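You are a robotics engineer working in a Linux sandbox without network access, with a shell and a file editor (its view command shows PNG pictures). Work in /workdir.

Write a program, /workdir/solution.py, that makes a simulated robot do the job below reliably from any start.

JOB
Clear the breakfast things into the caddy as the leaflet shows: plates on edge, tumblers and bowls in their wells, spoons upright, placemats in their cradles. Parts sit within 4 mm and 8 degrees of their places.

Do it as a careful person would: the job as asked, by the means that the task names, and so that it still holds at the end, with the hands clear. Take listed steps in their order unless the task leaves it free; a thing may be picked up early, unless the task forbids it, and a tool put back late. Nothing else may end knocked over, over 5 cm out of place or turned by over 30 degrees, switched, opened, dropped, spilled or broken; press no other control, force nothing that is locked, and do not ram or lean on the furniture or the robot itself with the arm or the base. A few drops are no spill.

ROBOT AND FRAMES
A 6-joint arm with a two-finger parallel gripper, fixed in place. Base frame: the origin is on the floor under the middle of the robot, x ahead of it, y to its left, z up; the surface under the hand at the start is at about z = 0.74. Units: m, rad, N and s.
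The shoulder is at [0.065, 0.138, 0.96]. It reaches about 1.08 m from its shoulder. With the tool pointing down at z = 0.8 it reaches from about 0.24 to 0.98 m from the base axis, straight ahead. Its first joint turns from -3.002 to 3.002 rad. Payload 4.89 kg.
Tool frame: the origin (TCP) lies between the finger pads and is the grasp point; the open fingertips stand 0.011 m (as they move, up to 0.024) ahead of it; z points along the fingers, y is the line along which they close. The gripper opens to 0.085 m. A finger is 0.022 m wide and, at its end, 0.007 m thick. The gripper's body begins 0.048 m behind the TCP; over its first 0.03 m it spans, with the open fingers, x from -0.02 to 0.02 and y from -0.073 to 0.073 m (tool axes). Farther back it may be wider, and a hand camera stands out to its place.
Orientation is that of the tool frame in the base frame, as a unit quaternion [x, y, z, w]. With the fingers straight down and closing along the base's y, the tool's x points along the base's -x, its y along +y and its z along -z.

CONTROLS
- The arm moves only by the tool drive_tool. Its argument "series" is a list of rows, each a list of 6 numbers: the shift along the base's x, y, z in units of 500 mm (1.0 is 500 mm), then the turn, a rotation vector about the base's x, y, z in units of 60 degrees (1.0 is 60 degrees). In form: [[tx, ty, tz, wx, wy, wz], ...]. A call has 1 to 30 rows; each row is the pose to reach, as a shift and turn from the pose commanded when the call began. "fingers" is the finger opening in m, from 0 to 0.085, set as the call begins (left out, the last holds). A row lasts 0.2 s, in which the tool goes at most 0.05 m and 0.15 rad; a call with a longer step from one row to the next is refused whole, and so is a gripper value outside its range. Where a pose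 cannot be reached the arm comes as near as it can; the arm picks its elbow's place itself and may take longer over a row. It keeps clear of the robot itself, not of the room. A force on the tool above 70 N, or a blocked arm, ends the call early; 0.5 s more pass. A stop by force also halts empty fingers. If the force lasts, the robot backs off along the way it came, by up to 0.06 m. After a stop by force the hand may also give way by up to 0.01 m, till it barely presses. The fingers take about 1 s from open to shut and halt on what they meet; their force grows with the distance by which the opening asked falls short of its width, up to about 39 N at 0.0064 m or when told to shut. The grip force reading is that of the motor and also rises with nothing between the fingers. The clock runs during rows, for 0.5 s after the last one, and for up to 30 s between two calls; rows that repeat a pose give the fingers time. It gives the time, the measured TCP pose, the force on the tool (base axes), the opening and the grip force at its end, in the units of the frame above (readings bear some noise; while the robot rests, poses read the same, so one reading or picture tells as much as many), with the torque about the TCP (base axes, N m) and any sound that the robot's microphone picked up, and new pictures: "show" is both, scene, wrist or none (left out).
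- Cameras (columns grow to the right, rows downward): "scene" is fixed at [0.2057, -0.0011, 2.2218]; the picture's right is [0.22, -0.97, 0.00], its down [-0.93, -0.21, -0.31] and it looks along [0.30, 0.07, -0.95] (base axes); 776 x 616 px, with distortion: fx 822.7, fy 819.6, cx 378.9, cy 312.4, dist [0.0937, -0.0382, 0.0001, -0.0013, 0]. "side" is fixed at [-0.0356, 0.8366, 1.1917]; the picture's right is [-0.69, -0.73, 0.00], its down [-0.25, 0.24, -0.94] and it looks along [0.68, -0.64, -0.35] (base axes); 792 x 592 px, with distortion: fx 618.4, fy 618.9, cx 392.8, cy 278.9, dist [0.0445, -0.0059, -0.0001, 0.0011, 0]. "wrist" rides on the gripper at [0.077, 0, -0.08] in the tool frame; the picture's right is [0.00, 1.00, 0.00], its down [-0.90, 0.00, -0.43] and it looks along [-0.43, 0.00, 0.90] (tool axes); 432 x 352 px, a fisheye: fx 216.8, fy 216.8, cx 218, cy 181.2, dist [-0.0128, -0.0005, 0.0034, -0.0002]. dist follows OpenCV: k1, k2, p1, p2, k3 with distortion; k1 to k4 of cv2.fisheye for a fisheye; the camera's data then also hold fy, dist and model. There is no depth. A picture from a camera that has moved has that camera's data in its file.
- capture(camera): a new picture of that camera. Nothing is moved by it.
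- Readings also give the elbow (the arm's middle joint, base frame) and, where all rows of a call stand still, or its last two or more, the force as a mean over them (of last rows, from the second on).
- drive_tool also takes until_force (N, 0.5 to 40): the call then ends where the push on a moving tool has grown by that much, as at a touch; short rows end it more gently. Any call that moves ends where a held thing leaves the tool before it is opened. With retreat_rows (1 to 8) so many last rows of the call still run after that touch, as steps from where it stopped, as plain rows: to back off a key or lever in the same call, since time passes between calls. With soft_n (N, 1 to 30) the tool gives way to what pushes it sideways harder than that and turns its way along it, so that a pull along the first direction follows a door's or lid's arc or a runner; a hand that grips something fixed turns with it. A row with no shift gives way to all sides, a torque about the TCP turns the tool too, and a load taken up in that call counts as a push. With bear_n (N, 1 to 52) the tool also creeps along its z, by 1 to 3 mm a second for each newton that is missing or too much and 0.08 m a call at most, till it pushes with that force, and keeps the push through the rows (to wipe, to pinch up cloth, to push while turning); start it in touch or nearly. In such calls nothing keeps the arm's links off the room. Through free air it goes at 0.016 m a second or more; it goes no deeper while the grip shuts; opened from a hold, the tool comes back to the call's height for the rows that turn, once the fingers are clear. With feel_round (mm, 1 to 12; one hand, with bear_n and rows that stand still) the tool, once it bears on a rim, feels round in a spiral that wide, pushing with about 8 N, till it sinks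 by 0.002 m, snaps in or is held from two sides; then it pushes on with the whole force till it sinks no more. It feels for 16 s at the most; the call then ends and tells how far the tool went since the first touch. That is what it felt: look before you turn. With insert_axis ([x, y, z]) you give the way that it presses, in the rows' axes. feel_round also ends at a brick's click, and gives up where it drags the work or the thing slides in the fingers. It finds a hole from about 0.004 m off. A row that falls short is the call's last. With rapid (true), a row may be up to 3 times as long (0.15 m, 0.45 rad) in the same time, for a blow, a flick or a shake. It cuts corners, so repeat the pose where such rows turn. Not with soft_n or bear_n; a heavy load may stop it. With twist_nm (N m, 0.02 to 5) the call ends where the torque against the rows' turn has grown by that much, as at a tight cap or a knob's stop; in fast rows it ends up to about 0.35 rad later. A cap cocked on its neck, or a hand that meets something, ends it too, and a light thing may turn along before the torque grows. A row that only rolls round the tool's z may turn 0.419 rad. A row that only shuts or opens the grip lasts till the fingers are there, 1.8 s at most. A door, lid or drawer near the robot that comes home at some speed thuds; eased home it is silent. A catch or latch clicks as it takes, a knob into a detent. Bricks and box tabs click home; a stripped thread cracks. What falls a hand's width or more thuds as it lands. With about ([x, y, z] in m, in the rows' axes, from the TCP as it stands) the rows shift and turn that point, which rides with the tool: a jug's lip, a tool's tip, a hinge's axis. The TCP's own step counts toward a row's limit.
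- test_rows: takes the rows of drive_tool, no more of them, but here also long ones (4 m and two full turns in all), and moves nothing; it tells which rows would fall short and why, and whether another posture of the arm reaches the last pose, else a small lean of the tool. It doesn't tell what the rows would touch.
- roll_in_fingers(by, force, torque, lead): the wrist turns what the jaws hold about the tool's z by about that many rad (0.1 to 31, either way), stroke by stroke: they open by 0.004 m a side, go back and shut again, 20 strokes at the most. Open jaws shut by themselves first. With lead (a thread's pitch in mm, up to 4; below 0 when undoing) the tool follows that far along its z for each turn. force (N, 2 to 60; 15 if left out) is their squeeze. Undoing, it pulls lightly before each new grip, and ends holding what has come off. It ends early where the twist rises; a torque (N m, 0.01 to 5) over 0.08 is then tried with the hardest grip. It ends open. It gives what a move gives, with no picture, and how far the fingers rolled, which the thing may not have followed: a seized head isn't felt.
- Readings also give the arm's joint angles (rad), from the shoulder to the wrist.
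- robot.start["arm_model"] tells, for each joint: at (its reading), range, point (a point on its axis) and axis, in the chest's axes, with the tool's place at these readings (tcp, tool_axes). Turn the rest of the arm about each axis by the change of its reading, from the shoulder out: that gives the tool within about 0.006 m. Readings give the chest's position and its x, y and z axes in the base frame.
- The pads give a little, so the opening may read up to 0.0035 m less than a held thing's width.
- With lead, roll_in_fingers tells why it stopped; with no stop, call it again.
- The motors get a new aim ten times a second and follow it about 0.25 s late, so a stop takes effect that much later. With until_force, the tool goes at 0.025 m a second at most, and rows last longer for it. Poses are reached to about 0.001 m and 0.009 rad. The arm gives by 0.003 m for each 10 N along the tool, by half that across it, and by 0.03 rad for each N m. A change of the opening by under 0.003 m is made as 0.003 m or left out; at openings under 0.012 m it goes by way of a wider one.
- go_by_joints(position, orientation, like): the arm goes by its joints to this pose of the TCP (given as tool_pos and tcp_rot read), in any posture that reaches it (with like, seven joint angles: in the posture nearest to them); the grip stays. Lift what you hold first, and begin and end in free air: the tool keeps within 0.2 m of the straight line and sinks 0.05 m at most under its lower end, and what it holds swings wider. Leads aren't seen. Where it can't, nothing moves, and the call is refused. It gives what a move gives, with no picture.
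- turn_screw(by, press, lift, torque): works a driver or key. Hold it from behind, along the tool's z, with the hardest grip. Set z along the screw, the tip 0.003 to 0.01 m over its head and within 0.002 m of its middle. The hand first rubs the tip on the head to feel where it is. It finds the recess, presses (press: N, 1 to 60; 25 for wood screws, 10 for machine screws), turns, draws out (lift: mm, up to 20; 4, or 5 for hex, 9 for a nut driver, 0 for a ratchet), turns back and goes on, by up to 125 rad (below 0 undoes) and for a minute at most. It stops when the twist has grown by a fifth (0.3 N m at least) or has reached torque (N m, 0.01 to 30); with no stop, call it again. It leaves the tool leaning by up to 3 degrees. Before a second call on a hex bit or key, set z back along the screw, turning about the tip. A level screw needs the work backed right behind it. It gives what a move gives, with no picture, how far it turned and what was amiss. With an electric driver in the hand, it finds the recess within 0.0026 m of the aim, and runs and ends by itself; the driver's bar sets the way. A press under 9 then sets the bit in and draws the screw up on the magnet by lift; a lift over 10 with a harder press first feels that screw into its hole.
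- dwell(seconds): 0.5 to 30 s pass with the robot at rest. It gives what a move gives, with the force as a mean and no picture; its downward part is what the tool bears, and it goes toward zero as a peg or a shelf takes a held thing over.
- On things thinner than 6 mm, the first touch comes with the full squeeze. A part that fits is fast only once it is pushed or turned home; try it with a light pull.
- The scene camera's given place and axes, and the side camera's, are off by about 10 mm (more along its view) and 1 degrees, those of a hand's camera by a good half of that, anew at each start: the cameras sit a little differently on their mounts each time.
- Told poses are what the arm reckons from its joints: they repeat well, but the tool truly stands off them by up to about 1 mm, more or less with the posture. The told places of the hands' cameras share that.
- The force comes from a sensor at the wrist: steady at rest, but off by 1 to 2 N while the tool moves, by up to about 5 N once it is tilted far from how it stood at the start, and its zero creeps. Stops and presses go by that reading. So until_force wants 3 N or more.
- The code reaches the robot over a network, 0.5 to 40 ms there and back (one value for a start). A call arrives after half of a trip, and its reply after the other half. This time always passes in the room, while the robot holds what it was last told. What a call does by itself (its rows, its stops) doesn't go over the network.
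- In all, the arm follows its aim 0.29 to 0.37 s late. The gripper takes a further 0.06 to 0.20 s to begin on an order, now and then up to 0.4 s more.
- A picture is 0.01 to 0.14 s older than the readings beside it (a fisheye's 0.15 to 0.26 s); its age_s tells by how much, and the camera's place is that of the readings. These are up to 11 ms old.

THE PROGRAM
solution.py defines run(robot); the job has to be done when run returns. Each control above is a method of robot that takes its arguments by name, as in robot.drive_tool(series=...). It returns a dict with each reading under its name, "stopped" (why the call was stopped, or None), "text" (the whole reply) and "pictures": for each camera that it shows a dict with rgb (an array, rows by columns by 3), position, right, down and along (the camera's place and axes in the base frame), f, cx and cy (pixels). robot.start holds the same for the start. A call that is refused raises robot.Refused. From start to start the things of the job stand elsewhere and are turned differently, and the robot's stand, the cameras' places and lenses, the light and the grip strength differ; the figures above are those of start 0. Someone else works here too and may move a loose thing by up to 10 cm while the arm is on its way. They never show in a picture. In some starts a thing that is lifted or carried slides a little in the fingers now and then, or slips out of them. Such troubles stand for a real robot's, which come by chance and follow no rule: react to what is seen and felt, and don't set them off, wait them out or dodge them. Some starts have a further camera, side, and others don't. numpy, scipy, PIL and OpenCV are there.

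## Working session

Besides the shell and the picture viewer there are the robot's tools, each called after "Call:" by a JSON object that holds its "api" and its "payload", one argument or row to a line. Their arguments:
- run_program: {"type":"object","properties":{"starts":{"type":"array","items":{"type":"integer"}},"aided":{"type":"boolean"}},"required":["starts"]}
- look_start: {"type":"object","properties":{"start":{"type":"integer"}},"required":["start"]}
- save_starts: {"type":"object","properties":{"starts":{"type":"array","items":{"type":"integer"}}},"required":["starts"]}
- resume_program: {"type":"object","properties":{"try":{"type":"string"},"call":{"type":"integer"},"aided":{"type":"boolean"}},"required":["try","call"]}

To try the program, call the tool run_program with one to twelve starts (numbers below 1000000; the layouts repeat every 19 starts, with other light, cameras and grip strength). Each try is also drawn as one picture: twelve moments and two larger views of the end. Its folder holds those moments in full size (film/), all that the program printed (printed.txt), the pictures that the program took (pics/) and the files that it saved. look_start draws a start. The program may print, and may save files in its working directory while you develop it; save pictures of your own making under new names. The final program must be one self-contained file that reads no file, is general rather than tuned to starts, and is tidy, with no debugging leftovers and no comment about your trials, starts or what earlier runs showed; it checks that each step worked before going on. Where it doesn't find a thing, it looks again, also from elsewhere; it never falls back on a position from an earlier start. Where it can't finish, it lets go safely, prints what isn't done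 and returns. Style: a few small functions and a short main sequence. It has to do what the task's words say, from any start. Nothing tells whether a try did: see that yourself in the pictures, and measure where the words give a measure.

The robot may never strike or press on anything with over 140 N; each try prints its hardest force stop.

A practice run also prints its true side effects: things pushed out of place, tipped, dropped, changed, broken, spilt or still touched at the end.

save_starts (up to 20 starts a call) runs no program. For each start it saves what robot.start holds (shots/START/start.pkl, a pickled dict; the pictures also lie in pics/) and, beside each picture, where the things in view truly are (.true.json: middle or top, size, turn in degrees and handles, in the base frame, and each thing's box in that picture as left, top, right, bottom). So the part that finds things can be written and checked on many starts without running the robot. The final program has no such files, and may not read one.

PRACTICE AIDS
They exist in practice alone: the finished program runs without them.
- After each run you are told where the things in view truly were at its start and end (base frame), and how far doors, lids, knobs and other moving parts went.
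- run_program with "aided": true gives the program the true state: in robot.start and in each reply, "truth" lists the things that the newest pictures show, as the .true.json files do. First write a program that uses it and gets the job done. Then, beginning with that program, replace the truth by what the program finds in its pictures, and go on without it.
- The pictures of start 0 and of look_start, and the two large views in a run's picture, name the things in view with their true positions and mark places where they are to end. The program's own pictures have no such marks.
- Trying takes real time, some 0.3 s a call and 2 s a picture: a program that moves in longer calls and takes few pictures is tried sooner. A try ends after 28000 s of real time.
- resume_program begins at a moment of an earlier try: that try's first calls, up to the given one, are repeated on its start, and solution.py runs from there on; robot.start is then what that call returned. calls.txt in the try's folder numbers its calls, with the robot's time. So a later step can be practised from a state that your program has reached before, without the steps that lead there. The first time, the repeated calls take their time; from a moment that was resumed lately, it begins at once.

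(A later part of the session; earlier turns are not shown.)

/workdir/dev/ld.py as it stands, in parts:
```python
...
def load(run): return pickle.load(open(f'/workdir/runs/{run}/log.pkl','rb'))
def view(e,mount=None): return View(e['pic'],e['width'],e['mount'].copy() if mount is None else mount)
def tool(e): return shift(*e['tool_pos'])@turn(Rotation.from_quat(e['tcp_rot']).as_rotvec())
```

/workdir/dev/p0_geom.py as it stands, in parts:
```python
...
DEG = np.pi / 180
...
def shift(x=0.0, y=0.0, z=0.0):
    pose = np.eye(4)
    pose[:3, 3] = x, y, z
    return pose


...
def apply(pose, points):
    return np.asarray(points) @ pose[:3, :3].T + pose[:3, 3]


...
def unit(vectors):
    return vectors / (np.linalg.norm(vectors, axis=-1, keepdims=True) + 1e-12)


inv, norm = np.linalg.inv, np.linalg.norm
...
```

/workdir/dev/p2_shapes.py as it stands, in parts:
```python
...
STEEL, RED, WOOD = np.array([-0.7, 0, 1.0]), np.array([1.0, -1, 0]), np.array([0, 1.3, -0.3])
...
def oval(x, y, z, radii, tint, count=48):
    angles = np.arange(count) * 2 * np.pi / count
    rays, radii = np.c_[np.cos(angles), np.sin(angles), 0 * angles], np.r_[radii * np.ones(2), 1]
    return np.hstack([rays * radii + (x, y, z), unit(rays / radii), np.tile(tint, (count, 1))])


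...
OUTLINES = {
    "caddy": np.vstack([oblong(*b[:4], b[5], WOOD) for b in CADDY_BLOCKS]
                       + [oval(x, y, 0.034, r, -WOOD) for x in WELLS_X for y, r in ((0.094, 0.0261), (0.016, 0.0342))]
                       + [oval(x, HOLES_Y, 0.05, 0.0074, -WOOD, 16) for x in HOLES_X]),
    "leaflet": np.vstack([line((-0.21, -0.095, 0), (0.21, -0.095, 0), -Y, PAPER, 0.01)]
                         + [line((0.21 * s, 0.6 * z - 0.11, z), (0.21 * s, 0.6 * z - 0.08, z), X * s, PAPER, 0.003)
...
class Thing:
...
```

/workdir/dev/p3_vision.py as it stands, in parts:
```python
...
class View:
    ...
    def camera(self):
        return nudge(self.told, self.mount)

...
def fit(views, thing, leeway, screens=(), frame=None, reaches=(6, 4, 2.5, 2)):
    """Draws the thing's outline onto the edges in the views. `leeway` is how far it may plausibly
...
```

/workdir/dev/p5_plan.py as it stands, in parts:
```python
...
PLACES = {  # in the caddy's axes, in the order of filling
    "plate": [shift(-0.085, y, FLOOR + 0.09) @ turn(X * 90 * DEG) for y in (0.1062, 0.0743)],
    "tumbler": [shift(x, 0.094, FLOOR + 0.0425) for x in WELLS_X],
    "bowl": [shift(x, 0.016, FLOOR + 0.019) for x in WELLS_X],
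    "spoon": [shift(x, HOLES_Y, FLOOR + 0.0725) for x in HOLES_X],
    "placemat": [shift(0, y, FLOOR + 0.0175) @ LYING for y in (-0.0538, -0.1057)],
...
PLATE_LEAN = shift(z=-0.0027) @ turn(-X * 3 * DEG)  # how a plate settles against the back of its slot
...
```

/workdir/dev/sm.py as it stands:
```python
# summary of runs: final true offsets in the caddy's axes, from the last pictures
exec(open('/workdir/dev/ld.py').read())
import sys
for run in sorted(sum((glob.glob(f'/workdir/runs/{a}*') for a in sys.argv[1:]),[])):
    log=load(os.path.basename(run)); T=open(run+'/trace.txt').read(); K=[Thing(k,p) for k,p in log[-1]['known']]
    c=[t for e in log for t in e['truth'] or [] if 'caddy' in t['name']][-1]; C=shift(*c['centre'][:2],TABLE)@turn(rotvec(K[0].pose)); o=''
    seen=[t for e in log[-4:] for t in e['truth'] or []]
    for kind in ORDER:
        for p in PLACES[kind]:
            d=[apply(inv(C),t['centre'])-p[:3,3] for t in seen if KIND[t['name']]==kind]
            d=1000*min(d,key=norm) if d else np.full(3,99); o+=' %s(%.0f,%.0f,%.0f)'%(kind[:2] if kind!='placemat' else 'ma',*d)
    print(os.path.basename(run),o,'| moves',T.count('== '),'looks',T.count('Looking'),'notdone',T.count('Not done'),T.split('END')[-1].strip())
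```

Call:
{"api": "run_program", "payload": {
  "starts": [22,51,23,34,47,25],
  "aided": true
}}

```text
start 22: the program ran to its end; ended at 877 s after 370 calls; force stops 0; side effects: none; picture: runs/012_start22/film.png
truly, at the start (base frame, m): clearing caddy middle [0.723, 0.024, 0.784], turned -91.0 degrees; breakfast plate middle [0.657, 0.325, 0.75], turned -83.0 degrees; steel curry bowl middle [0.825, 0.315, 0.759], turned -34.0 degrees; steel tumbler middle [0.916, 0.191, 0.782], turned -162.0 degrees; breakfast spoon middle [1.023, 0.259, 0.746], turned 105.0 degrees; rolled placemat middle [0.805, 0.513, 0.757], turned -6.0 degrees; breakfast plate middle [0.675, -0.285, 0.75], turned -20.0 degrees; steel curry bowl middle [0.839, -0.214, 0.759], turned -86.0 degrees; steel tumbler middle [0.841, -0.371, 0.782], turned -104.0 degrees; breakfast spoon middle [0.933, -0.259, 0.746], turned -110.0 degrees; rolled placemat middle [0.755, -0.482, 0.757], turned 14.0 degrees
truly, at the end (base frame, m): clearing caddy middle [0.723, 0.024, 0.784], turned -91.0 degrees; breakfast plate middle [0.834, 0.105, 0.841], turned -99.0 degrees; steel curry bowl middle [0.737, -0.111, 0.771], turned -34.0 degrees; steel tumbler middle [0.818, -0.036, 0.794], turned 147.0 degrees; breakfast spoon middle [0.732, 0.148, 0.824], turned 7.0 degrees; rolled placemat middle [0.671, 0.027, 0.769], turned 90.0 degrees; breakfast plate middle [0.802, 0.107, 0.841], turned 86.0 degrees; steel curry bowl middle [0.739, -0.034, 0.771], turned -113.0 degrees; steel tumbler middle [0.816, -0.113, 0.794], turned -110.0 degrees; breakfast spoon middle [0.73, 0.07, 0.824], turned 0.0 degrees; rolled placemat middle [0.617, 0.026, 0.769], turned 89.0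 degrees; leaflet middle [1.103, -0.152, 0.873], turned -85.0 degrees
{'Looking again: stopped in row 3: the held thing left the tool; the commanded pose is now t': 1, 'Not done: a plate is not in its place': 1}

start 51: the program ran to its end; ended at 836 s after 366 calls; force stops 0; side effects: none; picture: runs/012_start51/film.png
truly, at the start (base frame, m): clearing caddy middle [0.758, 0.07, 0.784], turned -90.0 degrees; breakfast plate middle [0.681, 0.365, 0.75], turned -5.0 degrees; steel curry bowl middle [0.958, 0.169, 0.759], turned 167.0 degrees; steel tumbler middle [0.838, 0.352, 0.782], turned -114.0 degrees; breakfast spoon middle [0.95, 0.364, 0.746], turned 123.0 degrees; rolled placemat middle [0.831, 0.529, 0.757], turned 12.0 degrees; breakfast plate middle [0.675, -0.235, 0.75], turned -20.0 degrees; steel curry bowl middle [0.841, -0.213, 0.759], turned -91.0 degrees; steel tumbler middle [0.846, -0.325, 0.782], turned -91.0 degrees; breakfast spoon middle [0.949, -0.204, 0.746], turned -84.0 degrees; rolled placemat middle [0.769, -0.406, 0.757], turned -2.0 degrees
truly, at the end (base frame, m): clearing caddy middle [0.758, 0.07, 0.784], turned -90.0 degrees; breakfast plate middle [0.867, 0.156, 0.841], turned -91.0 degrees; steel curry bowl middle [0.772, -0.066, 0.771], turned 151.0 degrees; steel tumbler middle [0.852, -0.068, 0.794], turned -109.0 degrees; breakfast spoon middle [0.766, 0.194, 0.824], turned 8.0 degrees; rolled placemat middle [0.706, 0.071, 0.77], turned 90.0 degrees; breakfast plate middle [0.835, 0.155, 0.841], turned 91.0 degrees; steel curry bowl middle [0.773, 0.011, 0.771], turned -91.0 degrees; steel tumbler middle [0.852, 0.013, 0.794], turned -92.0 degrees; breakfast spoon middle [0.764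, 0.115, 0.824], turned 5.0 degrees; rolled placemat middle [0.65, 0.069, 0.769], turned -90.0 degrees; leaflet middle [1.1, -0.105, 0.873], turned -93.0 degrees
{'Looking again: the tumbler is not where it was': 1, 'Looking again: stopped in row 5: the held thing left the tool; the commanded pose is now t': 1, 'Looking again: the spoon did not go in': 1}

start 23: the program ran to its end; ended at 590 s after 253 calls; force stops 0; side effects: none; picture: runs/012_start23/film.png
truly, at the start (base frame, m): clearing caddy middle [0.71, 0.182, 0.784], turned -90.0 degrees; breakfast plate middle [0.636, 0.469, 0.75], turned -89.0 degrees; steel curry bowl middle [0.95, 0.258, 0.759], turned 8.0 degrees; steel tumbler middle [0.607, 0.711, 0.782], turned 129.0 degrees; breakfast spoon middle [0.955, 0.448, 0.746], turned 71.0 degrees; rolled placemat middle [0.648, 0.622, 0.757], turned 1.0 degrees; breakfast plate middle [0.625, -0.135, 0.75], turned -20.0 degrees; steel curry bowl middle [0.795, -0.088, 0.759], turned -88.0 degrees; steel tumbler middle [0.784, -0.199, 0.782], turned -95.0 degrees; breakfast spoon middle [0.881, -0.133, 0.746], turned -92.0 degrees; rolled placemat middle [0.708, -0.312, 0.757], turned 4.0 degrees
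truly, at the end (base frame, m): clearing caddy middle [0.71, 0.182, 0.784], turned -90.0 degrees; breakfast plate middle [0.819, 0.267, 0.841], turned 93.0 degrees; steel curry bowl middle [0.726, 0.044, 0.771], turned -21.0 degrees; steel tumbler middle [0.807, 0.048, 0.794], turned 129.0 degrees; breakfast spoon middle [0.718, 0.306, 0.824], turned 9.0 degrees; rolled placemat middle [0.658, 0.182, 0.769], turned 90.0 degrees; breakfast plate middle [0.787, 0.265, 0.841], turned 86.0 degrees; steel curry bowl middle [0.727, 0.124, 0.771], turned -84.0 degrees; steel tumbler middle [0.805, 0.125, 0.794], turned -102.0 degrees; breakfast spoon middle [0.718, 0.226, 0.824], turned 7.0 degrees; rolled placemat middle [0.606, 0.182, 0.769], turned 91.0 degrees; leaflet middle [1.057, -0.067, 0.873], turned -86.0 degrees
{}

start 34: the program ran to its end; ended at 607 s after 271 calls; force stops 0; side effects: none; picture: runs/012_start34/film.png
truly, at the start (base frame, m): clearing caddy middle [0.707, 0.079, 0.784], turned -95.0 degrees; breakfast plate middle [0.575, 0.375, 0.75], turned -90.0 degrees; steel curry bowl middle [0.729, 0.369, 0.759], turned 46.0 degrees; steel tumbler middle [0.92, 0.229, 0.782], turned -57.0 degrees; breakfast spoon middle [0.889, 0.363, 0.746], turned 91.0 degrees; rolled placemat middle [0.648, 0.539, 0.757], turned -14.0 degrees; breakfast plate middle [0.559, -0.236, 0.75], turned 10.0 degrees; steel curry bowl middle [0.74, -0.194, 0.759], turned -90.0 degrees; steel tumbler middle [0.715, -0.296, 0.782], turned -21.0 degrees; breakfast spoon middle [0.867, -0.228, 0.746], turned -94.0 degrees; rolled placemat middle [0.612, -0.422, 0.757], turned -12.0 degrees
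truly, at the end (base frame, m): clearing caddy middle [0.707, 0.079, 0.784], turned -95.0 degrees; breakfast plate middle [0.823, 0.156, 0.841], turned -93.0 degrees; steel curry bowl middle [0.713, -0.059, 0.771], turned 41.0 degrees; steel tumbler middle [0.797, 0.013, 0.794], turned -86.0 degrees; breakfast spoon middle [0.725, 0.202, 0.824], turned 4.0 degrees; rolled placemat middle [0.655, 0.084, 0.769], turned -94.0 degrees; breakfast plate middle [0.791, 0.157, 0.841], turned 84.0 degrees; steel curry bowl middle [0.719, 0.02, 0.771], turned -92.0 degrees; steel tumbler middle [0.79, -0.064, 0.794], turned -20.0 degrees; breakfast spoon middle [0.719, 0.122, 0.824], turned 2.0 degrees; rolled placemat middle [0.602, 0.087, 0.769], turned -94.0 degrees; leaflet middle [0.999, -0.131, 0.873], turned -90.0 degrees
{}

start 47: the program ran to its end; ended at 614 s after 265 calls; force stops 0; side effects: none; picture: runs/012_start47/film.png
truly, at the start (base frame, m): clearing caddy middle [0.52, -0.022, 0.784], turned -87.0 degrees; breakfast plate middle [0.457, 0.274, 0.75], turned -90.0 degrees; steel curry bowl middle [0.608, 0.231, 0.759], turned -92.0 degrees; steel tumbler middle [0.458, 0.515, 0.782], turned -30.0 degrees; breakfast spoon middle [0.782, 0.23, 0.746], turned 105.0 degrees; rolled placemat middle [0.562, 0.406, 0.757], turned 1.0 degrees; breakfast plate middle [0.442, -0.337, 0.75], turned 173.0 degrees; steel curry bowl middle [0.634, -0.298, 0.759], turned -89.0 degrees; steel tumbler middle [0.521, -0.569, 0.782], turned -9.0 degrees; breakfast spoon middle [0.715, -0.343, 0.746], turned -82.0 degrees; rolled placemat middle [0.533, -0.49, 0.757], turned -2.0 degrees
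truly, at the end (base frame, m): clearing caddy middle [0.52, -0.022, 0.784], turned -87.0 degrees; breakfast plate middle [0.626, 0.069, 0.841], turned -88.0 degrees; steel curry bowl middle [0.542, -0.157, 0.771], turned -107.0 degrees; steel tumbler middle [0.621, -0.154, 0.794], turned -26.0 degrees; breakfast spoon middle [0.523, 0.103, 0.824], turned 12.0 degrees; rolled placemat middle [0.468, -0.023, 0.769], turned 92.0 degrees; breakfast plate middle [0.594, 0.066, 0.841], turned -111.0 degrees; steel curry bowl middle [0.539, -0.079, 0.771], turned -85.0 degrees; steel tumbler middle [0.617, -0.076, 0.794], turned -6.0 degrees; breakfast spoon middle [0.526, 0.022, 0.824], turned 11.0 degrees; rolled placemat middle [0.414, -0.027, 0.769], turned -87.0 degrees; leaflet middle [0.862, -0.247, 0.873], turned -91.0 degrees
{}

start 25: the program ran to its end; ended at 695 s after 308 calls; force stops 0; side effects: none; picture: runs/012_start25/film.png
truly, at the start (base frame, m): clearing caddy middle [0.7, -0.016, 0.784], turned -89.0 degrees; breakfast plate middle [0.597, 0.28, 0.75], turned -2.0 degrees; steel curry bowl middle [0.749, 0.226, 0.759], turned -102.0 degrees; steel tumbler middle [1.008, 0.216, 0.782], turned -84.0 degrees; breakfast spoon middle [0.884, 0.285, 0.746], turned 82.0 degrees; rolled placemat middle [0.715, 0.446, 0.757], turned 3.0 degrees; breakfast plate middle [0.625, -0.335, 0.75], turned -20.0 degrees; steel curry bowl middle [0.899, -0.052, 0.759], turned 80.0 degrees; steel tumbler middle [0.793, -0.363, 0.782], turned -100.0 degrees; breakfast spoon middle [0.869, -0.308, 0.746], turned -95.0 degrees; rolled placemat middle [0.662, -0.514, 0.757], turned -4.0 degrees
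truly, at the end (base frame, m): clearing caddy middle [0.7, -0.016, 0.784], turned -89.0 degrees; breakfast plate middle [0.809, 0.07, 0.841], turned -85.0 degrees; steel curry bowl middle [0.718, -0.151, 0.771], turned -105.0 degrees; steel tumbler middle [0.797, -0.152, 0.794], turned -85.0 degrees; breakfast spoon middle [0.707, 0.108, 0.824], turned 11.0 degrees; rolled placemat middle [0.647, -0.014, 0.769], turned 91.0 degrees; breakfast plate middle [0.777, 0.069, 0.841], turned -87.0 degrees; steel curry bowl middle [0.716, -0.072, 0.771], turned -15.0 degrees; steel tumbler middle [0.794, -0.073, 0.794], turned -98.0 degrees; breakfast spoon middle [0.708, 0.03, 0.824], turned 35.0 degrees; rolled placemat middle [0.596, -0.019, 0.769], turned -89.0 degrees; leaflet middle [1.054, -0.19, 0.873], turned -90.0 degrees
{'Looking again: stopped in row 6: the held thing left the tool; the commanded pose is now t': 1}
```

```bash
cd /workdir/dev; OMP_NUM_THREADS=1 python3 sm.py 012; grep -v "^    \[pic" ../runs/012_start22/trace.txt | grep -n -i "plate\|Look" | cut -c1-190 | head -70
```

```text
012_start22  pl(2,3,-1) pl(1,3,-1) tu(1,2,-0) tu(-1,1,-0) bo(0,1,0) bo(-2,0,0) sp(0,-0,-0) sp(-2,-1,-0) ma(-2,2,-0) ma(-0,-0,-0) | moves 15 looks 1 notdone 1 t=877 cpu=88
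012_start23  pl(1,3,-1) pl(2,3,-1) tu(0,1,-0) tu(-2,2,-0) bo(1,1,0) bo(2,-1,0) sp(1,2,-0) sp(1,1,-0) ma(-0,2,-0) ma(-1,2,-0) | moves 11 looks 0 notdone 0 t=590 cpu=40
012_start25  pl(-0,4,-1) pl(1,3,-1) tu(0,-0,-0) tu(1,2,-0) bo(-1,-0,0) bo(-1,1,0) sp(1,1,-0) sp(-1,1,-0) ma(-2,1,-0) ma(2,2,-0) | moves 14 looks 1 notdone 0 t=695 cpu=54
012_start34  pl(-1,3,-1) pl(0,3,-1) tu(1,1,-0) tu(-1,1,-0) bo(0,1,0) bo(1,1,0) sp(0,1,-0) sp(1,1,-0) ma(-1,2,-0) ma(1,0,-0) | moves 12 looks 0 notdone 0 t=606 cpu=44
012_start47  pl(-1,4,-1) pl(0,3,-1) tu(1,1,-0) tu(-0,1,-0) bo(0,0,0) bo(-0,0,0) sp(-0,1,-0) sp(1,1,-0) ma(-1,2,-0) ma(0,-0,-0) | moves 11 looks 0 notdone 0 t=614 cpu=52
012_start51  pl(-1,3,-1) pl(-0,3,-1) tu(-1,0,-0) tu(2,0,-0) bo(1,-1,0) bo(-0,-2,0) sp(0,1,-0) sp(-1,-1,-0) ma(-1,2,1) ma(1,-2,-0) | moves 16 looks 3 notdone 0 t=836 cpu=72
6:  fit <genexpr> plate n5 share 0.86 sight 3.40 moved [ 2.4  0.9 -0. ] 10.0deg err [0.6 1.1 0. ]
7:  fit <genexpr> plate n5 share 0.70 sight 2.90 moved [-3.4 -2.1 -0. ] 0.6deg err [0.4 0.1 0. ]
8:  cand plate 0.91(0.86 s3.4 [0.656 0.324 0.75 ] t0) 0.75(0.70 s2.9 [ 0.675 -0.285  0.75 ] t0)
68:Looking again: stopped in row 3: the held thing left the tool; the commanded pose is now the measured one
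72:  fit <genexpr> plate n2 share 0.91 sight 0.76 moved [1.2 0.  0. ] 3.3deg err [-0.6  1.1  0. ]
106:== plate from [0.658 0.324 0.75 ] to [0.831 0.107 0.842] opening 0.016  t=151 cpu=30
107:  fit <genexpr> plate n1 share 0.82 sight 0.79 moved [-1.1 -0.1  0. ] 0.9deg err [0.5 1.2 0. ]
117:  fit check_grip plate n1 share 0.94 sight 0.64 moved [-0.7  0.4 -3.1] 0.7deg err [0.3 1.  1.5]
118:  fit check_grip plate n1 share 0.80 sight 0.62 moved [-2.2 -1.   0.2] 1.2deg err [-0.5  1.3  0.8]
120:  fit transfer plate n1 share 0.50 sight 0.33 moved [ 0.1 -2.  -0. ] 0.0deg err [ 0.4 -0.3 -0.8]
122:== plate from [ 0.675 -0.285  0.75 ] to [0.799 0.108 0.842] opening 0.016  t=201 cpu=32
123:  fit <genexpr> plate n1 share 0.99 sight 0.78 moved [ 0.2 -0.1  0. ] 3.0deg err [0.2 0.2 0. ]
134:  fit check_grip plate n1 share 1.00 sight 0.64 moved [-0.2 -0.1 -3.4] 0.8deg err [ 1.  -1.   0.3]
135:  fit check_grip plate n1 share 0.70 sight 0.64 moved [-1.6 -0.2  0.1] 1.4deg err [-0.5  1.   0.3]
138:  fit transfer plate n1 share 0.75 sight 0.38 moved [-0.1 -1.5  0. ] 0.0deg err [ 0.5  0.7 -0.8]
302:  fit update plate n4 share 0.21 sight 1.53 moved [ 0.8  0.3 -0. ] 0.1deg err [-0.2 -0.3 -0.8]
303:  fit update plate n4 share 0.36 sight 1.81 moved [ 0.9 -0.1 -0. ] 0.1deg err [-0.2  1.1 -0.8]
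344:  fit update plate n4 share 0.13 sight 1.53 moved [ 0.4  0.3 -0. ] 0.0deg err [ 0.3 -0.2 -0.8]
345:  fit update plate n4 share 0.43 sight 1.82 moved [ 0.8  0.2 -0. ] 0.1deg err [-0.   0.9 -0.8]
366:  fit <genexpr> plate n4 share 0.25 sight 1.56 moved [ 2.8 -1.9 -0. ] 0.2deg err [-2.1  0.1 -0.8]
367:  fit <genexpr> plate n4 share 0.46 sight 1.68 moved [ 0.8 -1.2  0. ] 0.1deg err [-0.1  0.9 -0.8]
368:  fit <genexpr> plate n4 share 0.27 sight 3.45 moved [-1.2  0.1 -0.5] 2.3deg err [ 24.1 183.2  37.5]
369:  fit <genexpr> plate n4 share 0.46 sight 1.48 moved [-2.4  1.  -8.9] 1.2deg err [-6.7  0.3  9.9]
370:  fit <genexpr> plate n4 share 0.13 sight 1.77 moved [-0.5 -1.3 -2.5] 0.2deg err [ 95.4 156.6  87.5]
371:  fit <genexpr> plate n4 share 0.14 sight 1.45 moved [-2.4  0.7 -3.3] 0.9deg err [ 33.3 234.6  92.3]
372:  fit <genexpr> plate n4 share 0.30 sight 2.30 moved [ 0.9  1.  -6.9] 0.5deg err [ 98.  186.3  87.9]
373:  fit <genexpr> plate n4 share 0.07 sight 2.50 moved [ 3.9 -0.8 -3.8] 2.5deg err [ 95.  252.1   4.8]
374:  fit <genexpr> plate n4 share 0.19 sight 2.35 moved [ 0.5 -0.1  0.4] 1.2deg err [22.4 15.3  4.6]
375:  fit <genexpr> plate n4 share 0.08 sight 1.75 moved [-0.5  2.5 -0.7] 0.8deg err [  3.4 100.8  45.7]
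376:  fit <genexpr> plate n4 share 0.15 sight 2.96 moved [ 0.3  0.2 -1.9] 2.5deg err [26.6 35.  -1.1]
377:  fit <genexpr> plate n4 share 0.12 sight 1.78 moved [5.7 1.8 0.1] 4.5deg err [89.2 97.5 88.9]
378:  cand plate 0.51(0.46 s1.7 [0.802 0.106 0.842] t87) 0.40(0.46 s1.5 [0.841 0.105 0.831] t78) 0.30(0.25 s1.6 [0.836 0.105 0.842] t87) 0.22(0.27 s3.4 [ 0.778 -0.076  0.804] t21) 0.14(0.19 
380:  fit update plate n5 share 0.34 sight 2.40 moved [ 0.1  0.  -0. ] 0.0deg err [-0.1  0.9 -0.8]
401:  fit <genexpr> plate n5 share 0.25 sight 2.08 moved [ 2.6 -2.6 -0. ] 0.3deg err [-1.9  0.7 -0.8]
402:  fit <genexpr> plate n5 share 0.36 sight 2.25 moved [ 0.8 -1.3  0. ] 0.1deg err [-0.1  0.9 -0.8]
403:  fit <genexpr> plate n5 share 0.28 sight 4.39 moved [-1.4  0.4 -0.7] 2.1deg err [ 24.3 182.9  37.7]
404:  fit <genexpr> plate n5 share 0.54 sight 1.95 moved [ -2.    1.4 -10.1] 0.9deg err [-7.1 -0.1 11.1]
405:  fit <genexpr> plate n5 share 0.15 sight 2.15 moved [-3.2 -2.  -3.1] 1.1deg err [ 98.1 157.3  88.1]
406:  fit <genexpr> plate n5 share 0.15 sight 2.94 moved [-1.  -1.5 -2.6] 3.9deg err [111.9 192.7  71.6]
407:  fit <genexpr> plate n5 share 0.30 sight 1.83 moved [-4.  -1.4 -5. ] 8.4deg err [10.9  0.7  2. ]
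408:  fit <genexpr> plate n5 share 0.07 sight 3.27 moved [ 2.8 -0.5  0.2] 2.9deg err [100.1 251.8   4.8]
409:  fit <genexpr> plate n5 share 0.17 sight 2.39 moved [-0.8  9.5  5.8] 5.8deg err [ 3.7 93.8 43.2]
410:  fit <genexpr> plate n5 share 0.26 sight 3.91 moved [-0.7 -0.6 -8.4] 3.3deg err [ -4.4 185.8  61.4]
411:  fit <genexpr> plate n5 share 0.22 sight 2.12 moved [-2.6 -5.2 -4.6] 2.0deg err [ 97.5 108.5  85.6]
412:  fit <genexpr> plate n5 share 0.16 sight 4.16 moved [ 0.6 -3.7 -2.8] 2.8deg err [14.2 87.   3.8]
413:  cand plate 0.49(0.54 s1.9 [0.841 0.105 0.83 ] t79) 0.41(0.36 s2.2 [0.802 0.106 0.842] t87) 0.30(0.25 s2.1 [0.836 0.104 0.842] t87) 0.25(0.30 s1.8 [0.791 0.106 0.839] t98) 0.23(0.28 s4.
415:  fit update plate n6 share 0.30 sight 2.74 moved [ 0.1  0.  -0. ] 0.0deg err [-0.1  0.9 -0.8]
436:  fit <genexpr> plate n5 share 0.29 sight 2.08 moved [ 2.8 -2.5 -0. ] 0.4deg err [-2.   0.7 -0.8]
437:  fit <genexpr> plate n5 share 0.25 sight 2.27 moved [ 0.8 -0.9  0. ] 0.0deg err [-0.1  0.5 -0.8]
438:  fit <genexpr> plate n5 share 0.29 sight 4.40 moved [-1.4  0.6 -0.7] 3.0deg err [ 24.3 182.7  37.7]
439:  fit <genexpr> plate n5 share 0.60 sight 2.16 moved [  0.2   0.2 -10.5] 1.2deg err [-9.3  1.1 11.5]
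440:  fit <genexpr> plate n5 share 0.13 sight 2.03 moved [-0.1 -0.7 -1.3] 0.7deg err [ 95.  155.9  86.3]
441:  fit <genexpr> plate n5 share 0.14 sight 2.61 moved [-0.5  0.3 -2.9] 3.2deg err [111.4 191.   71.9]
442:  fit <genexpr> plate n5 share 0.21 sight 1.85 moved [ 0.6 -1.1 -6.2] 7.8deg err [6.3 0.4 3.2]
443:  fit <genexpr> plate n5 share 0.12 sight 2.75 moved [ 0.2 -0.1 -4.7] 1.5deg err [102.7 247.4   5.7]
444:  fit <genexpr> plate n5 share 0.18 sight 3.90 moved [ 0.1  2.7 -3.5] 1.4deg err [ -5.2 182.6  56.5]
445:  fit <genexpr> plate n5 share 0.27 sight 2.17 moved [-4.7 -2.  -6.8] 1.9deg err [ 99.6 113.3  87.8]
446:  fit <genexpr> plate n5 share 0.16 sight 4.16 moved [ 0.6 -3.7 -2.8] 2.8deg err [14.2 87.   3.8]
447:  fit <genexpr> plate n5 share 0.16 sight 3.83 moved [ 1.   1.3 -2.7] 3.2deg err [25.8 34.  -0.3]
448:  cand plate 0.55(0.60 s2.2 [0.843 0.104 0.829] t80) 0.34(0.29 s2.1 [0.836 0.104 0.842] t87) 0.30(0.25 s2.3 [0.802 0.107 0.842] t87) 0.24(0.29 s4.4 [ 0.778 -0.076  0.803] t21) 0.16(0.21 
450:  fit update plate n4 share 0.40 sight 1.82 moved [ 0.1 -0.4 -0. ] 0.1deg err [-0.2  1.2 -0.8]
471:  fit update plate n4 share 0.47 sight 1.45 moved [0.1 0.  1. ] 0.0deg err [-9.4  0.9 10.6]
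472:Not done: a plate is not in its place
```

```bash
cd /workdir/dev; cat ov.py; grep -n "pic" ../runs/012_start22/trace.txt | awk -F: '$1>290' | head -40 | tr '\n' ' '; grep -n "Look\|fit update plate" ../runs/012_start22/trace.txt
```

```text
# overlays of known things (from the next picture's knowledge) on logged pictures
exec(open('/workdir/dev/ld.py').read())
import sys
log=load(sys.argv[1]); ims=[]; k=float(os.environ.get('K',1.3))
for i in map(int,sys.argv[2:]):
    e=log[i]; v=view(e,log[-1]['mount'].copy()); im=bgr(v.lens,k)
    if not os.environ.get('RAW'):
      for kind,p in log[min(i+int(os.environ.get('NX',0)),len(log)-1)]['known'][2:]: draw(v,Thing(kind,p),k,im)
    cv2.putText(im,str(i),(5,20),0,.7,(0,255,255),2); ims.append(im)
cv2.imwrite('/workdir/v/a.png',mont(ims,min(len(ims),int(os.environ.get('N',3)))))
292:    [pic 52 call 229 check_grip] 296:    [pic 53 call 235 transfer] 300:    [pic 54 call 240 grasp] 309:    [pic 55 call 245 check_grip] 311:    [pic 56 call 248 check_grip] 314:    [pic 57 call 254 transfer] 318:    [pic 58 call 268 grasp] 326:    [pic 59 call 273 check_grip] 328:    [pic 60 call 277 check_grip] 333:    [pic 61 call 283 transfer] 343:    [pic 62 call 289 grasp] 351:    [pic 63 call 294 check_grip] 353:    [pic 64 call 296 check_grip] 358:    [pic 65 call 302 transfer] 367:    [pic 66 call 305 tour] 368:    [pic 67 call 307 tour] 369:    [pic 68 call 309 tour] 370:    [pic 69 call 311 tour] 395:    [pic 70 call 316 grasp] 403:    [pic 71 call 321 check_grip] 407:    [pic 72 call 326 transfer] 416:    [pic 73 call 329 tour] 417:    [pic 74 call 331 tour] 418:    [pic 75 call 333 tour] 419:    [pic 76 call 335 tour] 456:    [pic 77 call 338 tour] 457:    [pic 78 call 340 tour] 458:    [pic 79 call 342 tour] 459:    [pic 80 call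 344 tour] 460:    [pic 81 call 346 tour] 461:    [pic 82 call 348 tour] 497:    [pic 83 call 351 tour] 498:    [pic 84 call 353 tour] 499:    [pic 85 call 355 tour] 500:    [pic 86 call 357 tour] 501:    [pic 87 call 359 tour] 502:    [pic 88 call 361 tour] 538:    [pic 89 call 364 tour] 539:    [pic 90 call 366 tour] 540:    [pic 91 call 368 tour] 79:Looking again: stopped in row 3: the held thing left the tool; the commanded pose is now the measured one
372:  fit update plate n4 share 0.21 sight 1.53 moved [ 0.8  0.3 -0. ] 0.1deg err [-0.2 -0.3 -0.8]
373:  fit update plate n4 share 0.36 sight 1.81 moved [ 0.9 -0.1 -0. ] 0.1deg err [-0.2  1.1 -0.8]
421:  fit update plate n4 share 0.13 sight 1.53 moved [ 0.4  0.3 -0. ] 0.0deg err [ 0.3 -0.2 -0.8]
422:  fit update plate n4 share 0.43 sight 1.82 moved [ 0.8  0.2 -0. ] 0.1deg err [-0.   0.9 -0.8]
463:  fit update plate n5 share 0.34 sight 2.40 moved [ 0.1  0.  -0. ] 0.0deg err [-0.1  0.9 -0.8]
504:  fit update plate n6 share 0.30 sight 2.74 moved [ 0.1  0.  -0. ] 0.0deg err [-0.1  0.9 -0.8]
543:  fit update plate n4 share 0.40 sight 1.82 moved [ 0.1 -0.4 -0. ] 0.1deg err [-0.2  1.2 -0.8]
564:  fit update plate n4 share 0.47 sight 1.45 moved [0.1 0.  1. ] 0.0deg err [-9.4  0.9 10.6]
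```

```bash
cd /workdir/dev; K=1.6 N=2 python3 ov.py 012_start22 73 74 75 76; sed -n 370,396p ../runs/012_start22/trace.txt | cut -c1-170
```

```text
    [pic 69 call 311 tour]
  fit <genexpr> caddy n4 share 0.66 sight 2.09 moved [-0.3 -0.2  0. ] 0.0deg err [-0.1  0.3  0. ]
  fit update plate n4 share 0.21 sight 1.53 moved [ 0.8  0.3 -0. ] 0.1deg err [-0.2 -0.3 -0.8]
  fit update plate n4 share 0.36 sight 1.81 moved [ 0.9 -0.1 -0. ] 0.1deg err [-0.2  1.1 -0.8]
  fit <genexpr> tumbler n4 share 0.88 sight 3.83 moved [ 0.5  0.  -0. ] 4.1deg err [ 1.2  0.4 -0.3]
  fit <genexpr> tumbler n4 share 0.93 sight 3.35 moved [-0.4  0.  -0. ] 2.9deg err [ 1.1  1.1 -0.3]
  fit <genexpr> bowl n4 share 0.90 sight 4.00 moved [ 1.  -0.1 -0. ] 2.4deg err [0.2 0.9 0.2]
  fit <genexpr> bowl n4 share 0.91 sight 4.00 moved [ 0.1  1.5 -0. ] 2.2deg err [0.  0.3 0.2]
  fit <genexpr> spoon n4 share 0.43 sight 2.44 moved [-0.1 -1.3 -0. ] 1.1deg err [-0.   1.2 -0.3]
  fit <genexpr> spoon n4 share 0.54 sight 2.78 moved [-1.   0.8 -0. ] 0.5deg err [ 0.1  1.1 -0.3]
  fit <genexpr> placemat n4 share 0.54 sight 3.94 moved [ 0.4 -1.2 -0. ] 0.2deg err [ 0.8  2.6 -0.3]
  fit <genexpr> placemat n4 share 0.55 sight 3.94 moved [ 0.4  7.8 -0. ] 0.3deg err [ 0.8  2.6 -0.3]
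  fit <genexpr> placemat n4 share 0.53 sight 3.95 moved [ 0.3 -7.9 -0. ] 0.2deg err [ 0.8  0.3 -0.3]
  fit <genexpr> placemat n4 share 0.45 sight 3.95 moved [ 0.4 -0.  -0. ] 0.3deg err [ 0.7 19.4 -0.3]
  fit <genexpr> placemat n4 share 0.45 sight 3.95 moved [ 0.3 -1.7 -0. ] 0.2deg err [  0.9 -14.9  -0.3]
  fit <genexpr> placemat n4 share 0.43 sight 3.91 moved [ 0.5  1.  -0. ] 0.3deg err [ 0.7 28.4 -0.3]
  fit <genexpr> placemat n4 share 0.45 sight 3.90 moved [ 0.2 -4.5 -0. ] 0.2deg err [  0.9 -22.1  -0.3]
  fit <genexpr> placemat n4 share 0.45 sight 3.99 moved [-0.8 -1.9  0. ] 0.0deg err [ 1.2  2.1 -0.3]
  fit <genexpr> placemat n4 share 0.43 sight 3.99 moved [-0.8 -7.5  0. ] 0.0deg err [ 1.1 -1.3 -0.3]
  fit <genexpr> placemat n4 share 0.46 sight 3.99 moved [-0.6  7.   0. ] 0.0deg err [ 1.2  2.2 -0.3]
  fit <genexpr> placemat n4 share 0.37 sight 4.00 moved [-0.8 -0.5  0. ] 0.2deg err [  0.9 -17.2  -0.3]
  fit <genexpr> placemat n4 share 0.37 sight 3.97 moved [-0.7  2.5  0. ] 0.1deg err [ 1.4 15.8 -0.3]
  fit <genexpr> placemat n4 share 0.37 sight 4.00 moved [ -1.  -10.4   0. ] 0.2deg err [  0.9 -17.4  -0.3]
  fit <genexpr> placemat n4 share 0.36 sight 3.93 moved [-0.8 -0.1  0. ] 0.1deg err [ 1.6 28.3 -0.3]
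== placemat from [0.617 0.022 0.769] to [0.617 0.025 0.769] opening 0.043  t=736 cpu=57
    [pic 70 call 316 grasp]
  fit <genexpr> placemat n1 share 0.42 sight 0.92 moved [1.  1.9 0. ] 0.1deg err [ 0.2  0.3 -0.3]
```

View /workdir/v/a.png

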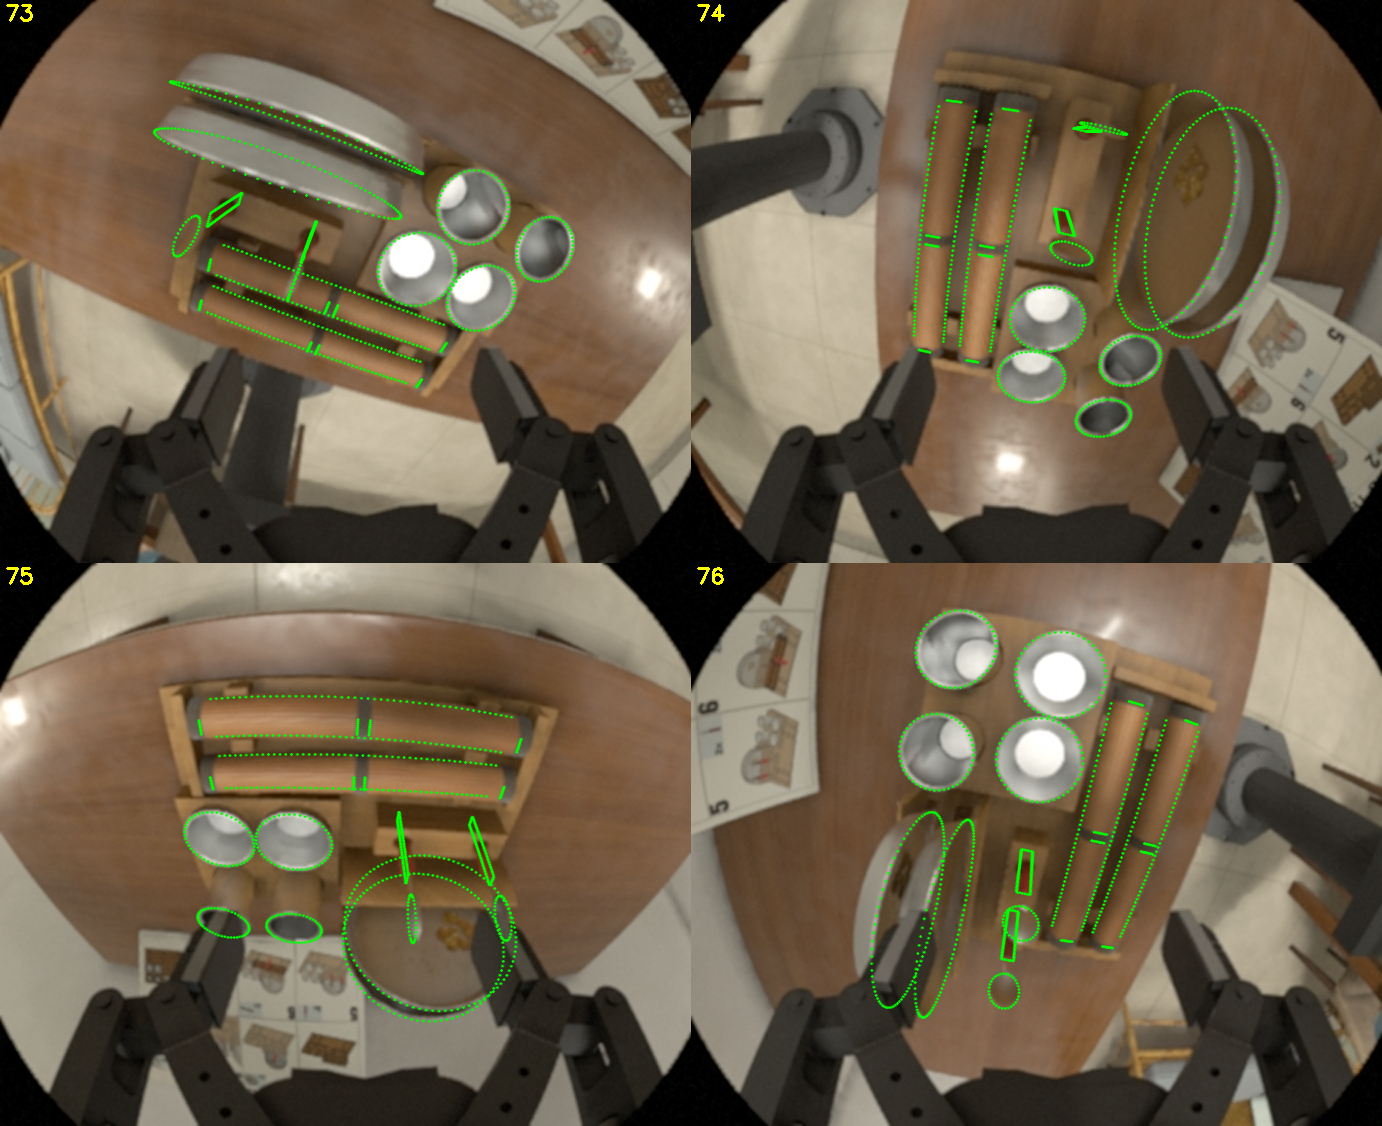

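```bash
cd /workdir/dev; cat > t9.py <<'E'
exec(open('/workdir/dev/ld.py').read())
import sys
c,s=np.cos(22*DEG),np.sin(22*DEG)
def wall(r,z,sign,arc,n=96):
    o=oval(0,0,z,r,STEEL,n); o[:,3:6]=sign*(o[:,3:6]*s+Z*c); return o[o[:,1]>=r*np.cos(arc*DEG)-1e-9]
V={'A':OUTLINES['plate'],'B':wall(.09,.0095,1,180),'B105':wall(.09,.0095,1,105),'C':np.vstack([wall(.09,.0095,1,105),wall(.082,-.01,-1,60)])}
V['D']=np.vstack([wall(.09,.0095,1,105),wall(.082,-.01,-1,105)]); V['E']=wall(.09,.0095,1,105)
_e=edges
mode='A'
def edges(view,thing,reach,screens):
    if mode in 'DE':
        o=V[mode]; eye=apply(inv(thing.pose),view.camera[:3,3]); n=unit(o[:,:3]*(1,1,0))*c-Z*s
        k=(unit(eye-o[:,:3])*n).sum(1)>0.1
        if k.sum()<2: k[:2]=True
        OUTLINES['plate']=o[k]
    r=_e(view,thing,reach,screens); OUTLINES['plate']=V[mode]; return r
res={}
for run in sorted(os.path.basename(p) for p in glob.glob('/workdir/runs/01[12]*')):
    log=load(run); m=log[-1]['mount']
    sets=[]; last=[i for i,e in enumerate(log) if e['by']=='tour' and i>30]
    for i in last:
        if log[i-1]['by']!='tour' and i+3<len(log) and all(log[i+k]['by']=='tour' for k in range(4)): sets.append(('insp',list(range(i,i+4))))
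    sets+=[('tran',[i]) for i,e in enumerate(log) if e['by']=='transfer']
    for tag,idx in sets:
        e=log[idx[0]]; known=[Thing(*k) for k in e['known']]; caddy=known[0]
        tr=[np.array(t['centre']) for t in e['truth'] if t['name']=='breakfast plate' and t['centre'][2]>.83]
        if tag=='tran' and not any(norm(tool(e)[:3,3]-t-(0,0,.13))<.04 for t in tr): continue
        views=[view(log[i],m.copy()) for i in idx]
        if norm(np.mean([v.camera[:2,3] for v in views],0)-caddy.pose[:2,3])>.2: continue
        for j,pl in enumerate(PLACES['plate']):
            seat=caddy.pose@pl@PLATE_LEAN
            t=[t for t in tr if norm(t-seat[:3,3])<.012]
            scr=[k for k in known if norm((k.pose-seat)[:3,3])>.015]
            if tag=='tran' and not (t and norm(tool(e)[:3,3]-t[0]-(0,0,.13))<.025): continue
            for mode in V:
                OUTLINES['plate']=V[mode]
                f=fit(views,Thing('plate',seat),(0.005, 0, 0.0005, 0, 0.005, 0),scr,seat)
                res.setdefault((tag,j,bool(t),mode),[]).append((f.share,f.sight,1000*(f.pose[:3,3]-t[0])@seat[:3,0] if t else 0))
for k in sorted(res):
    r=np.array(res[k]); print(k,len(r),'share min %.2f med %.2f max %.2f sight %.2f..%.2f err mean %.2f sd %.2f max %.2f'%(r[:,0].min(),np.median(r[:,0]),r[:,0].max(),r[:,1].min(),r[:,1].max(),r[:,2].mean(),r[:,2].std(),abs(r[:,2]).max()))
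E
OMP_NUM_THREADS=1 python3 t9.py
```

```text
('insp', 0, True, 'A') 25 share min 0.12 med 0.28 max 0.58 sight 1.30..2.11 err mean 0.09 sd 0.79 max 1.71
('insp', 0, True, 'B') 25 share min 0.31 med 0.45 max 0.77 sight 1.28..2.11 err mean -0.55 sd 1.20 max 3.11
('insp', 0, True, 'B105') 25 share min 0.31 med 0.45 max 0.77 sight 2.16..3.56 err mean -0.55 sd 1.20 max 3.11
('insp', 0, True, 'C') 25 share min 0.42 med 0.56 max 0.72 sight 2.28..3.71 err mean -0.04 sd 0.88 max 1.67
('insp', 0, True, 'D') 25 share min 0.43 med 0.70 max 0.93 sight 0.63..2.11 err mean -0.18 sd 1.42 max 2.80
('insp', 0, True, 'E') 25 share min 0.34 med 0.67 max 0.95 sight 0.67..2.12 err mean -1.07 sd 2.03 max 4.04
('insp', 1, True, 'A') 25 share min 0.20 med 0.45 max 0.68 sight 1.44..2.09 err mean 0.35 sd 0.62 max 1.99
('insp', 1, True, 'B') 25 share min 0.25 med 0.52 max 0.64 sight 1.43..2.10 err mean 0.26 sd 0.99 max 2.14
('insp', 1, True, 'B105') 25 share min 0.25 med 0.52 max 0.64 sight 2.40..3.54 err mean 0.26 sd 0.99 max 2.14
('insp', 1, True, 'C') 25 share min 0.37 med 0.55 max 0.69 sight 2.49..3.53 err mean -0.01 sd 1.03 max 2.47
('insp', 1, True, 'D') 25 share min 0.53 med 0.71 max 0.87 sight 0.96..2.10 err mean -0.10 sd 1.76 max 3.88
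('insp', 1, True, 'E') 25 share min 0.38 med 0.70 max 0.86 sight 1.00..2.02 err mean -0.04 sd 2.00 max 3.86
```

```bash
cd /workdir/dev; python3 - <<'E'
s=open('t9.py').read()
s=s.replace("V['D']=np.vstack([wall(.09,.0095,1,105),wall(.082,-.01,-1,105)]); V['E']=wall(.09,.0095,1,105)",
"""A=V['A']; del V['B'],V['B105']
V['F']=np.vstack([A[(A[:,1]<.045)&(A[:,1]>-.03)],wall(.09,.0095,1,59),wall(.082,-.01,-1,60)])
V['G']=np.vstack([A[(A[:,1]>-.03)],wall(.082,-.01,-1,60)])
V['H']=np.vstack([A[(A[:,1]<.07)&(A[:,1]>-.03)],wall(.09,.0095,1,50),wall(.082,-.01,-1,50)])
V['I']=np.vstack([A[(A[:,1]<.045)&(A[:,1]>-.03)],wall(.09,.0095,1,59),wall(.083,-.0085,-1,60)])""")
s=s.replace("enumerate(PLACES['plate'])","enumerate(PLACES['plate']+[shift(y=.032)@PLACES['plate'][0],shift(y=-.032)@PLACES['plate'][1]])")
s=s.replace("norm(tool(e)[:3,3]-t-(0,0,.13))<.04","norm(tool(e)[:3,3]-t-(0,0,.13))<.06").replace("norm(tool(e)[:3,3]-t[0]-(0,0,.13))<.025","e['width']<.016 and abs((t[0]-tool(e)[:3,3])@seat[:3,2]+.02)<.016")
open('t9.py','w').write(s)
E
OMP_NUM_THREADS=1 python3 t9.py
```

```text
('insp', 0, True, 'A') 25 share min 0.12 med 0.28 max 0.58 sight 1.30..2.11 err mean 0.09 sd 0.79 max 1.71
('insp', 0, True, 'C') 25 share min 0.42 med 0.56 max 0.72 sight 2.28..3.71 err mean -0.04 sd 0.88 max 1.67
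('insp', 0, True, 'F') 25 share min 0.43 med 0.53 max 0.64 sight 2.24..3.63 err mean 0.51 sd 0.91 max 2.05
('insp', 0, True, 'G') 25 share min 0.30 med 0.43 max 0.60 sight 2.25..3.63 err mean 0.03 sd 0.82 max 1.64
('insp', 0, True, 'H') 25 share min 0.40 med 0.50 max 0.59 sight 2.27..3.64 err mean 0.12 sd 0.87 max 1.74
('insp', 0, True, 'I') 25 share min 0.38 med 0.46 max 0.61 sight 2.23..3.62 err mean 0.84 sd 0.94 max 3.12
('insp', 1, True, 'A') 25 share min 0.20 med 0.45 max 0.68 sight 1.44..2.09 err mean 0.35 sd 0.62 max 1.99
('insp', 1, True, 'C') 25 share min 0.37 med 0.55 max 0.69 sight 2.49..3.53 err mean -0.01 sd 1.03 max 2.47
('insp', 1, True, 'F') 25 share min 0.39 med 0.54 max 0.69 sight 2.43..3.47 err mean 0.31 sd 0.62 max 2.00
('insp', 1, True, 'G') 25 share min 0.40 med 0.53 max 0.67 sight 2.43..3.46 err mean 0.16 sd 0.57 max 1.76
('insp', 1, True, 'H') 25 share min 0.38 med 0.55 max 0.69 sight 2.46..3.43 err mean 0.27 sd 0.68 max 1.95
('insp', 1, True, 'I') 25 share min 0.28 med 0.48 max 0.61 sight 2.46..3.46 err mean 0.40 sd 0.65 max 2.50
('insp', 2, False, 'A') 25 share min 0.00 med 0.02 max 0.11 sight 1.16..3.06 err mean 0.00 sd 0.00 max 0.00
('insp', 2, False, 'C') 25 share min 0.01 med 0.02 max 0.10 sight 1.94..3.73 err mean 0.00 sd 0.00 max 0.00
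('insp', 2, False, 'F') 25 share min 0.00 med 0.02 max 0.10 sight 1.91..3.70 err mean 0.00 sd 0.00 max 0.00
('insp', 2, False, 'G') 25 share min 0.00 med 0.02 max 0.09 sight 1.90..3.70 err mean 0.00 sd 0.00 max 0.00
('insp', 2, False, 'H') 25 share min 0.00 med 0.02 max 0.11 sight 1.93..3.72 err mean 0.00 sd 0.00 max 0.00
('insp', 2, False, 'I') 25 share min 0.00 med 0.02 max 0.10 sight 1.92..3.71 err mean 0.00 sd 0.00 max 0.00
('insp', 3, False, 'A') 25 share min 0.02 med 0.05 max 0.09 sight 1.24..3.65 err mean 0.00 sd 0.00 max 0.00
('insp', 3, False, 'C') 25 share min 0.03 med 0.07 max 0.11 sight 1.73..3.89 err mean 0.00 sd 0.00 max 0.00
('insp', 3, False, 'F') 25 share min 0.03 med 0.06 max 0.10 sight 1.79..3.89 err mean 0.00 sd 0.00 max 0.00
('insp', 3, False, 'G') 25 share min 0.03 med 0.06 max 0.11 sight 1.68..3.88 err mean 0.00 sd 0.00 max 0.00
('insp', 3, False, 'H') 25 share min 0.03 med 0.07 max 0.10 sight 1.75..3.90 err mean 0.00 sd 0.00 max 0.00
('insp', 3, False, 'I') 25 share min 0.01 med 0.05 max 0.12 sight 1.75..3.89 err mean 0.00 sd 0.00 max 0.00
```

```bash
cd /workdir/dev; python3 - <<'E'
s=open('t9.py').read()
s=s.replace("if tag=='tran' and not any(norm(tool(e)[:3,3]-t-(0,0,.13))<.06 for t in tr): continue","if tag=='insp' or e['width']>.016: continue")
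s=s.replace("if norm(np.mean([v.camera[:2,3] for v in views],0)-caddy.pose[:2,3])>.2: continue","")
s=s.replace("if tag=='tran' and not (t and e['width']<.016 and abs((t[0]-tool(e)[:3,3])@seat[:3,2]+.02)<.016): continue","if not (t and norm(apply(inv(seat),tool(e)[:3,3])-(0,.104,.047))<.015): continue")
s=s.replace("for mode in V:","if j>1: continue\n            print(run,idx,apply(inv(seat),tool(e)[:3,3])*1000,end=' ')\n            for mode in V:")
s=s.replace("for k in sorted(res):","print()\nfor k in sorted(res):")
open('t9b.py','w').write(s)
E
OMP_NUM_THREADS=1 python3 t9b.py | cut -c1-300
```

```text
011_start19 [13] [ 0.95 99.58 56.41] 011_start19 [17] [  0.65 100.06  56.98] 011_start28 [13] [  0.37 100.12  57.6 ] 011_start28 [22] [-0.9  98.72 57.65] 011_start3 [27] [ 1.18 98.73 57.52] 011_start3 [30] [-0.51 98.67 58.54] 011_start3 [34] [ 1.8  98.32 57.69] 011_start3 [37] [ -1.8  100.2   58.05]
('tran', 0, True, 'A') 14 share min 0.25 med 0.55 max 0.67 sight 0.32..0.36 err mean -0.10 sd 0.67 max 1.41
('tran', 0, True, 'C') 14 share min 0.25 med 0.37 max 0.46 sight 0.62..0.66 err mean -0.16 sd 0.89 max 2.60
('tran', 0, True, 'F') 14 share min 0.25 med 0.37 max 0.46 sight 0.61..0.64 err mean -0.16 sd 0.90 max 2.60
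('tran', 0, True, 'G') 14 share min 0.26 med 0.47 max 0.54 sight 0.61..0.65 err mean -0.08 sd 0.68 max 1.36
('tran', 0, True, 'H') 14 share min 0.23 med 0.42 max 0.50 sight 0.61..0.65 err mean -0.08 sd 0.69 max 1.32
('tran', 0, True, 'I') 14 share min 0.23 med 0.35 max 0.45 sight 0.61..0.64 err mean -0.29 sd 1.27 max 4.41
('tran', 1, True, 'A') 14 share min 0.53 med 0.73 max 0.88 sight 0.32..0.38 err mean 0.09 sd 0.68 max 1.59
('tran', 1, True, 'C') 14 share min 0.20 med 0.52 max 0.57 sight 0.61..0.67 err mean -0.11 sd 1.05 max 3.13
('tran', 1, True, 'F') 14 share min 0.20 med 0.52 max 0.57 sight 0.60..0.65 err mean -0.10 sd 1.05 max 3.13
('tran', 1, True, 'G') 14 share min 0.39 med 0.61 max 0.75 sight 0.61..0.65 err mean 0.07 sd 0.71 max 1.52
('tran', 1, True, 'H') 14 share min 0.34 med 0.53 max 0.61 sight 0.61..0.65 err mean 0.08 sd 0.68 max 1.56
('tran', 1, True, 'I') 14 share min 0.28 med 0.46 max 0.55 sight 0.59..0.65 err mean -0.27 sd 1.30 max 4.20
```

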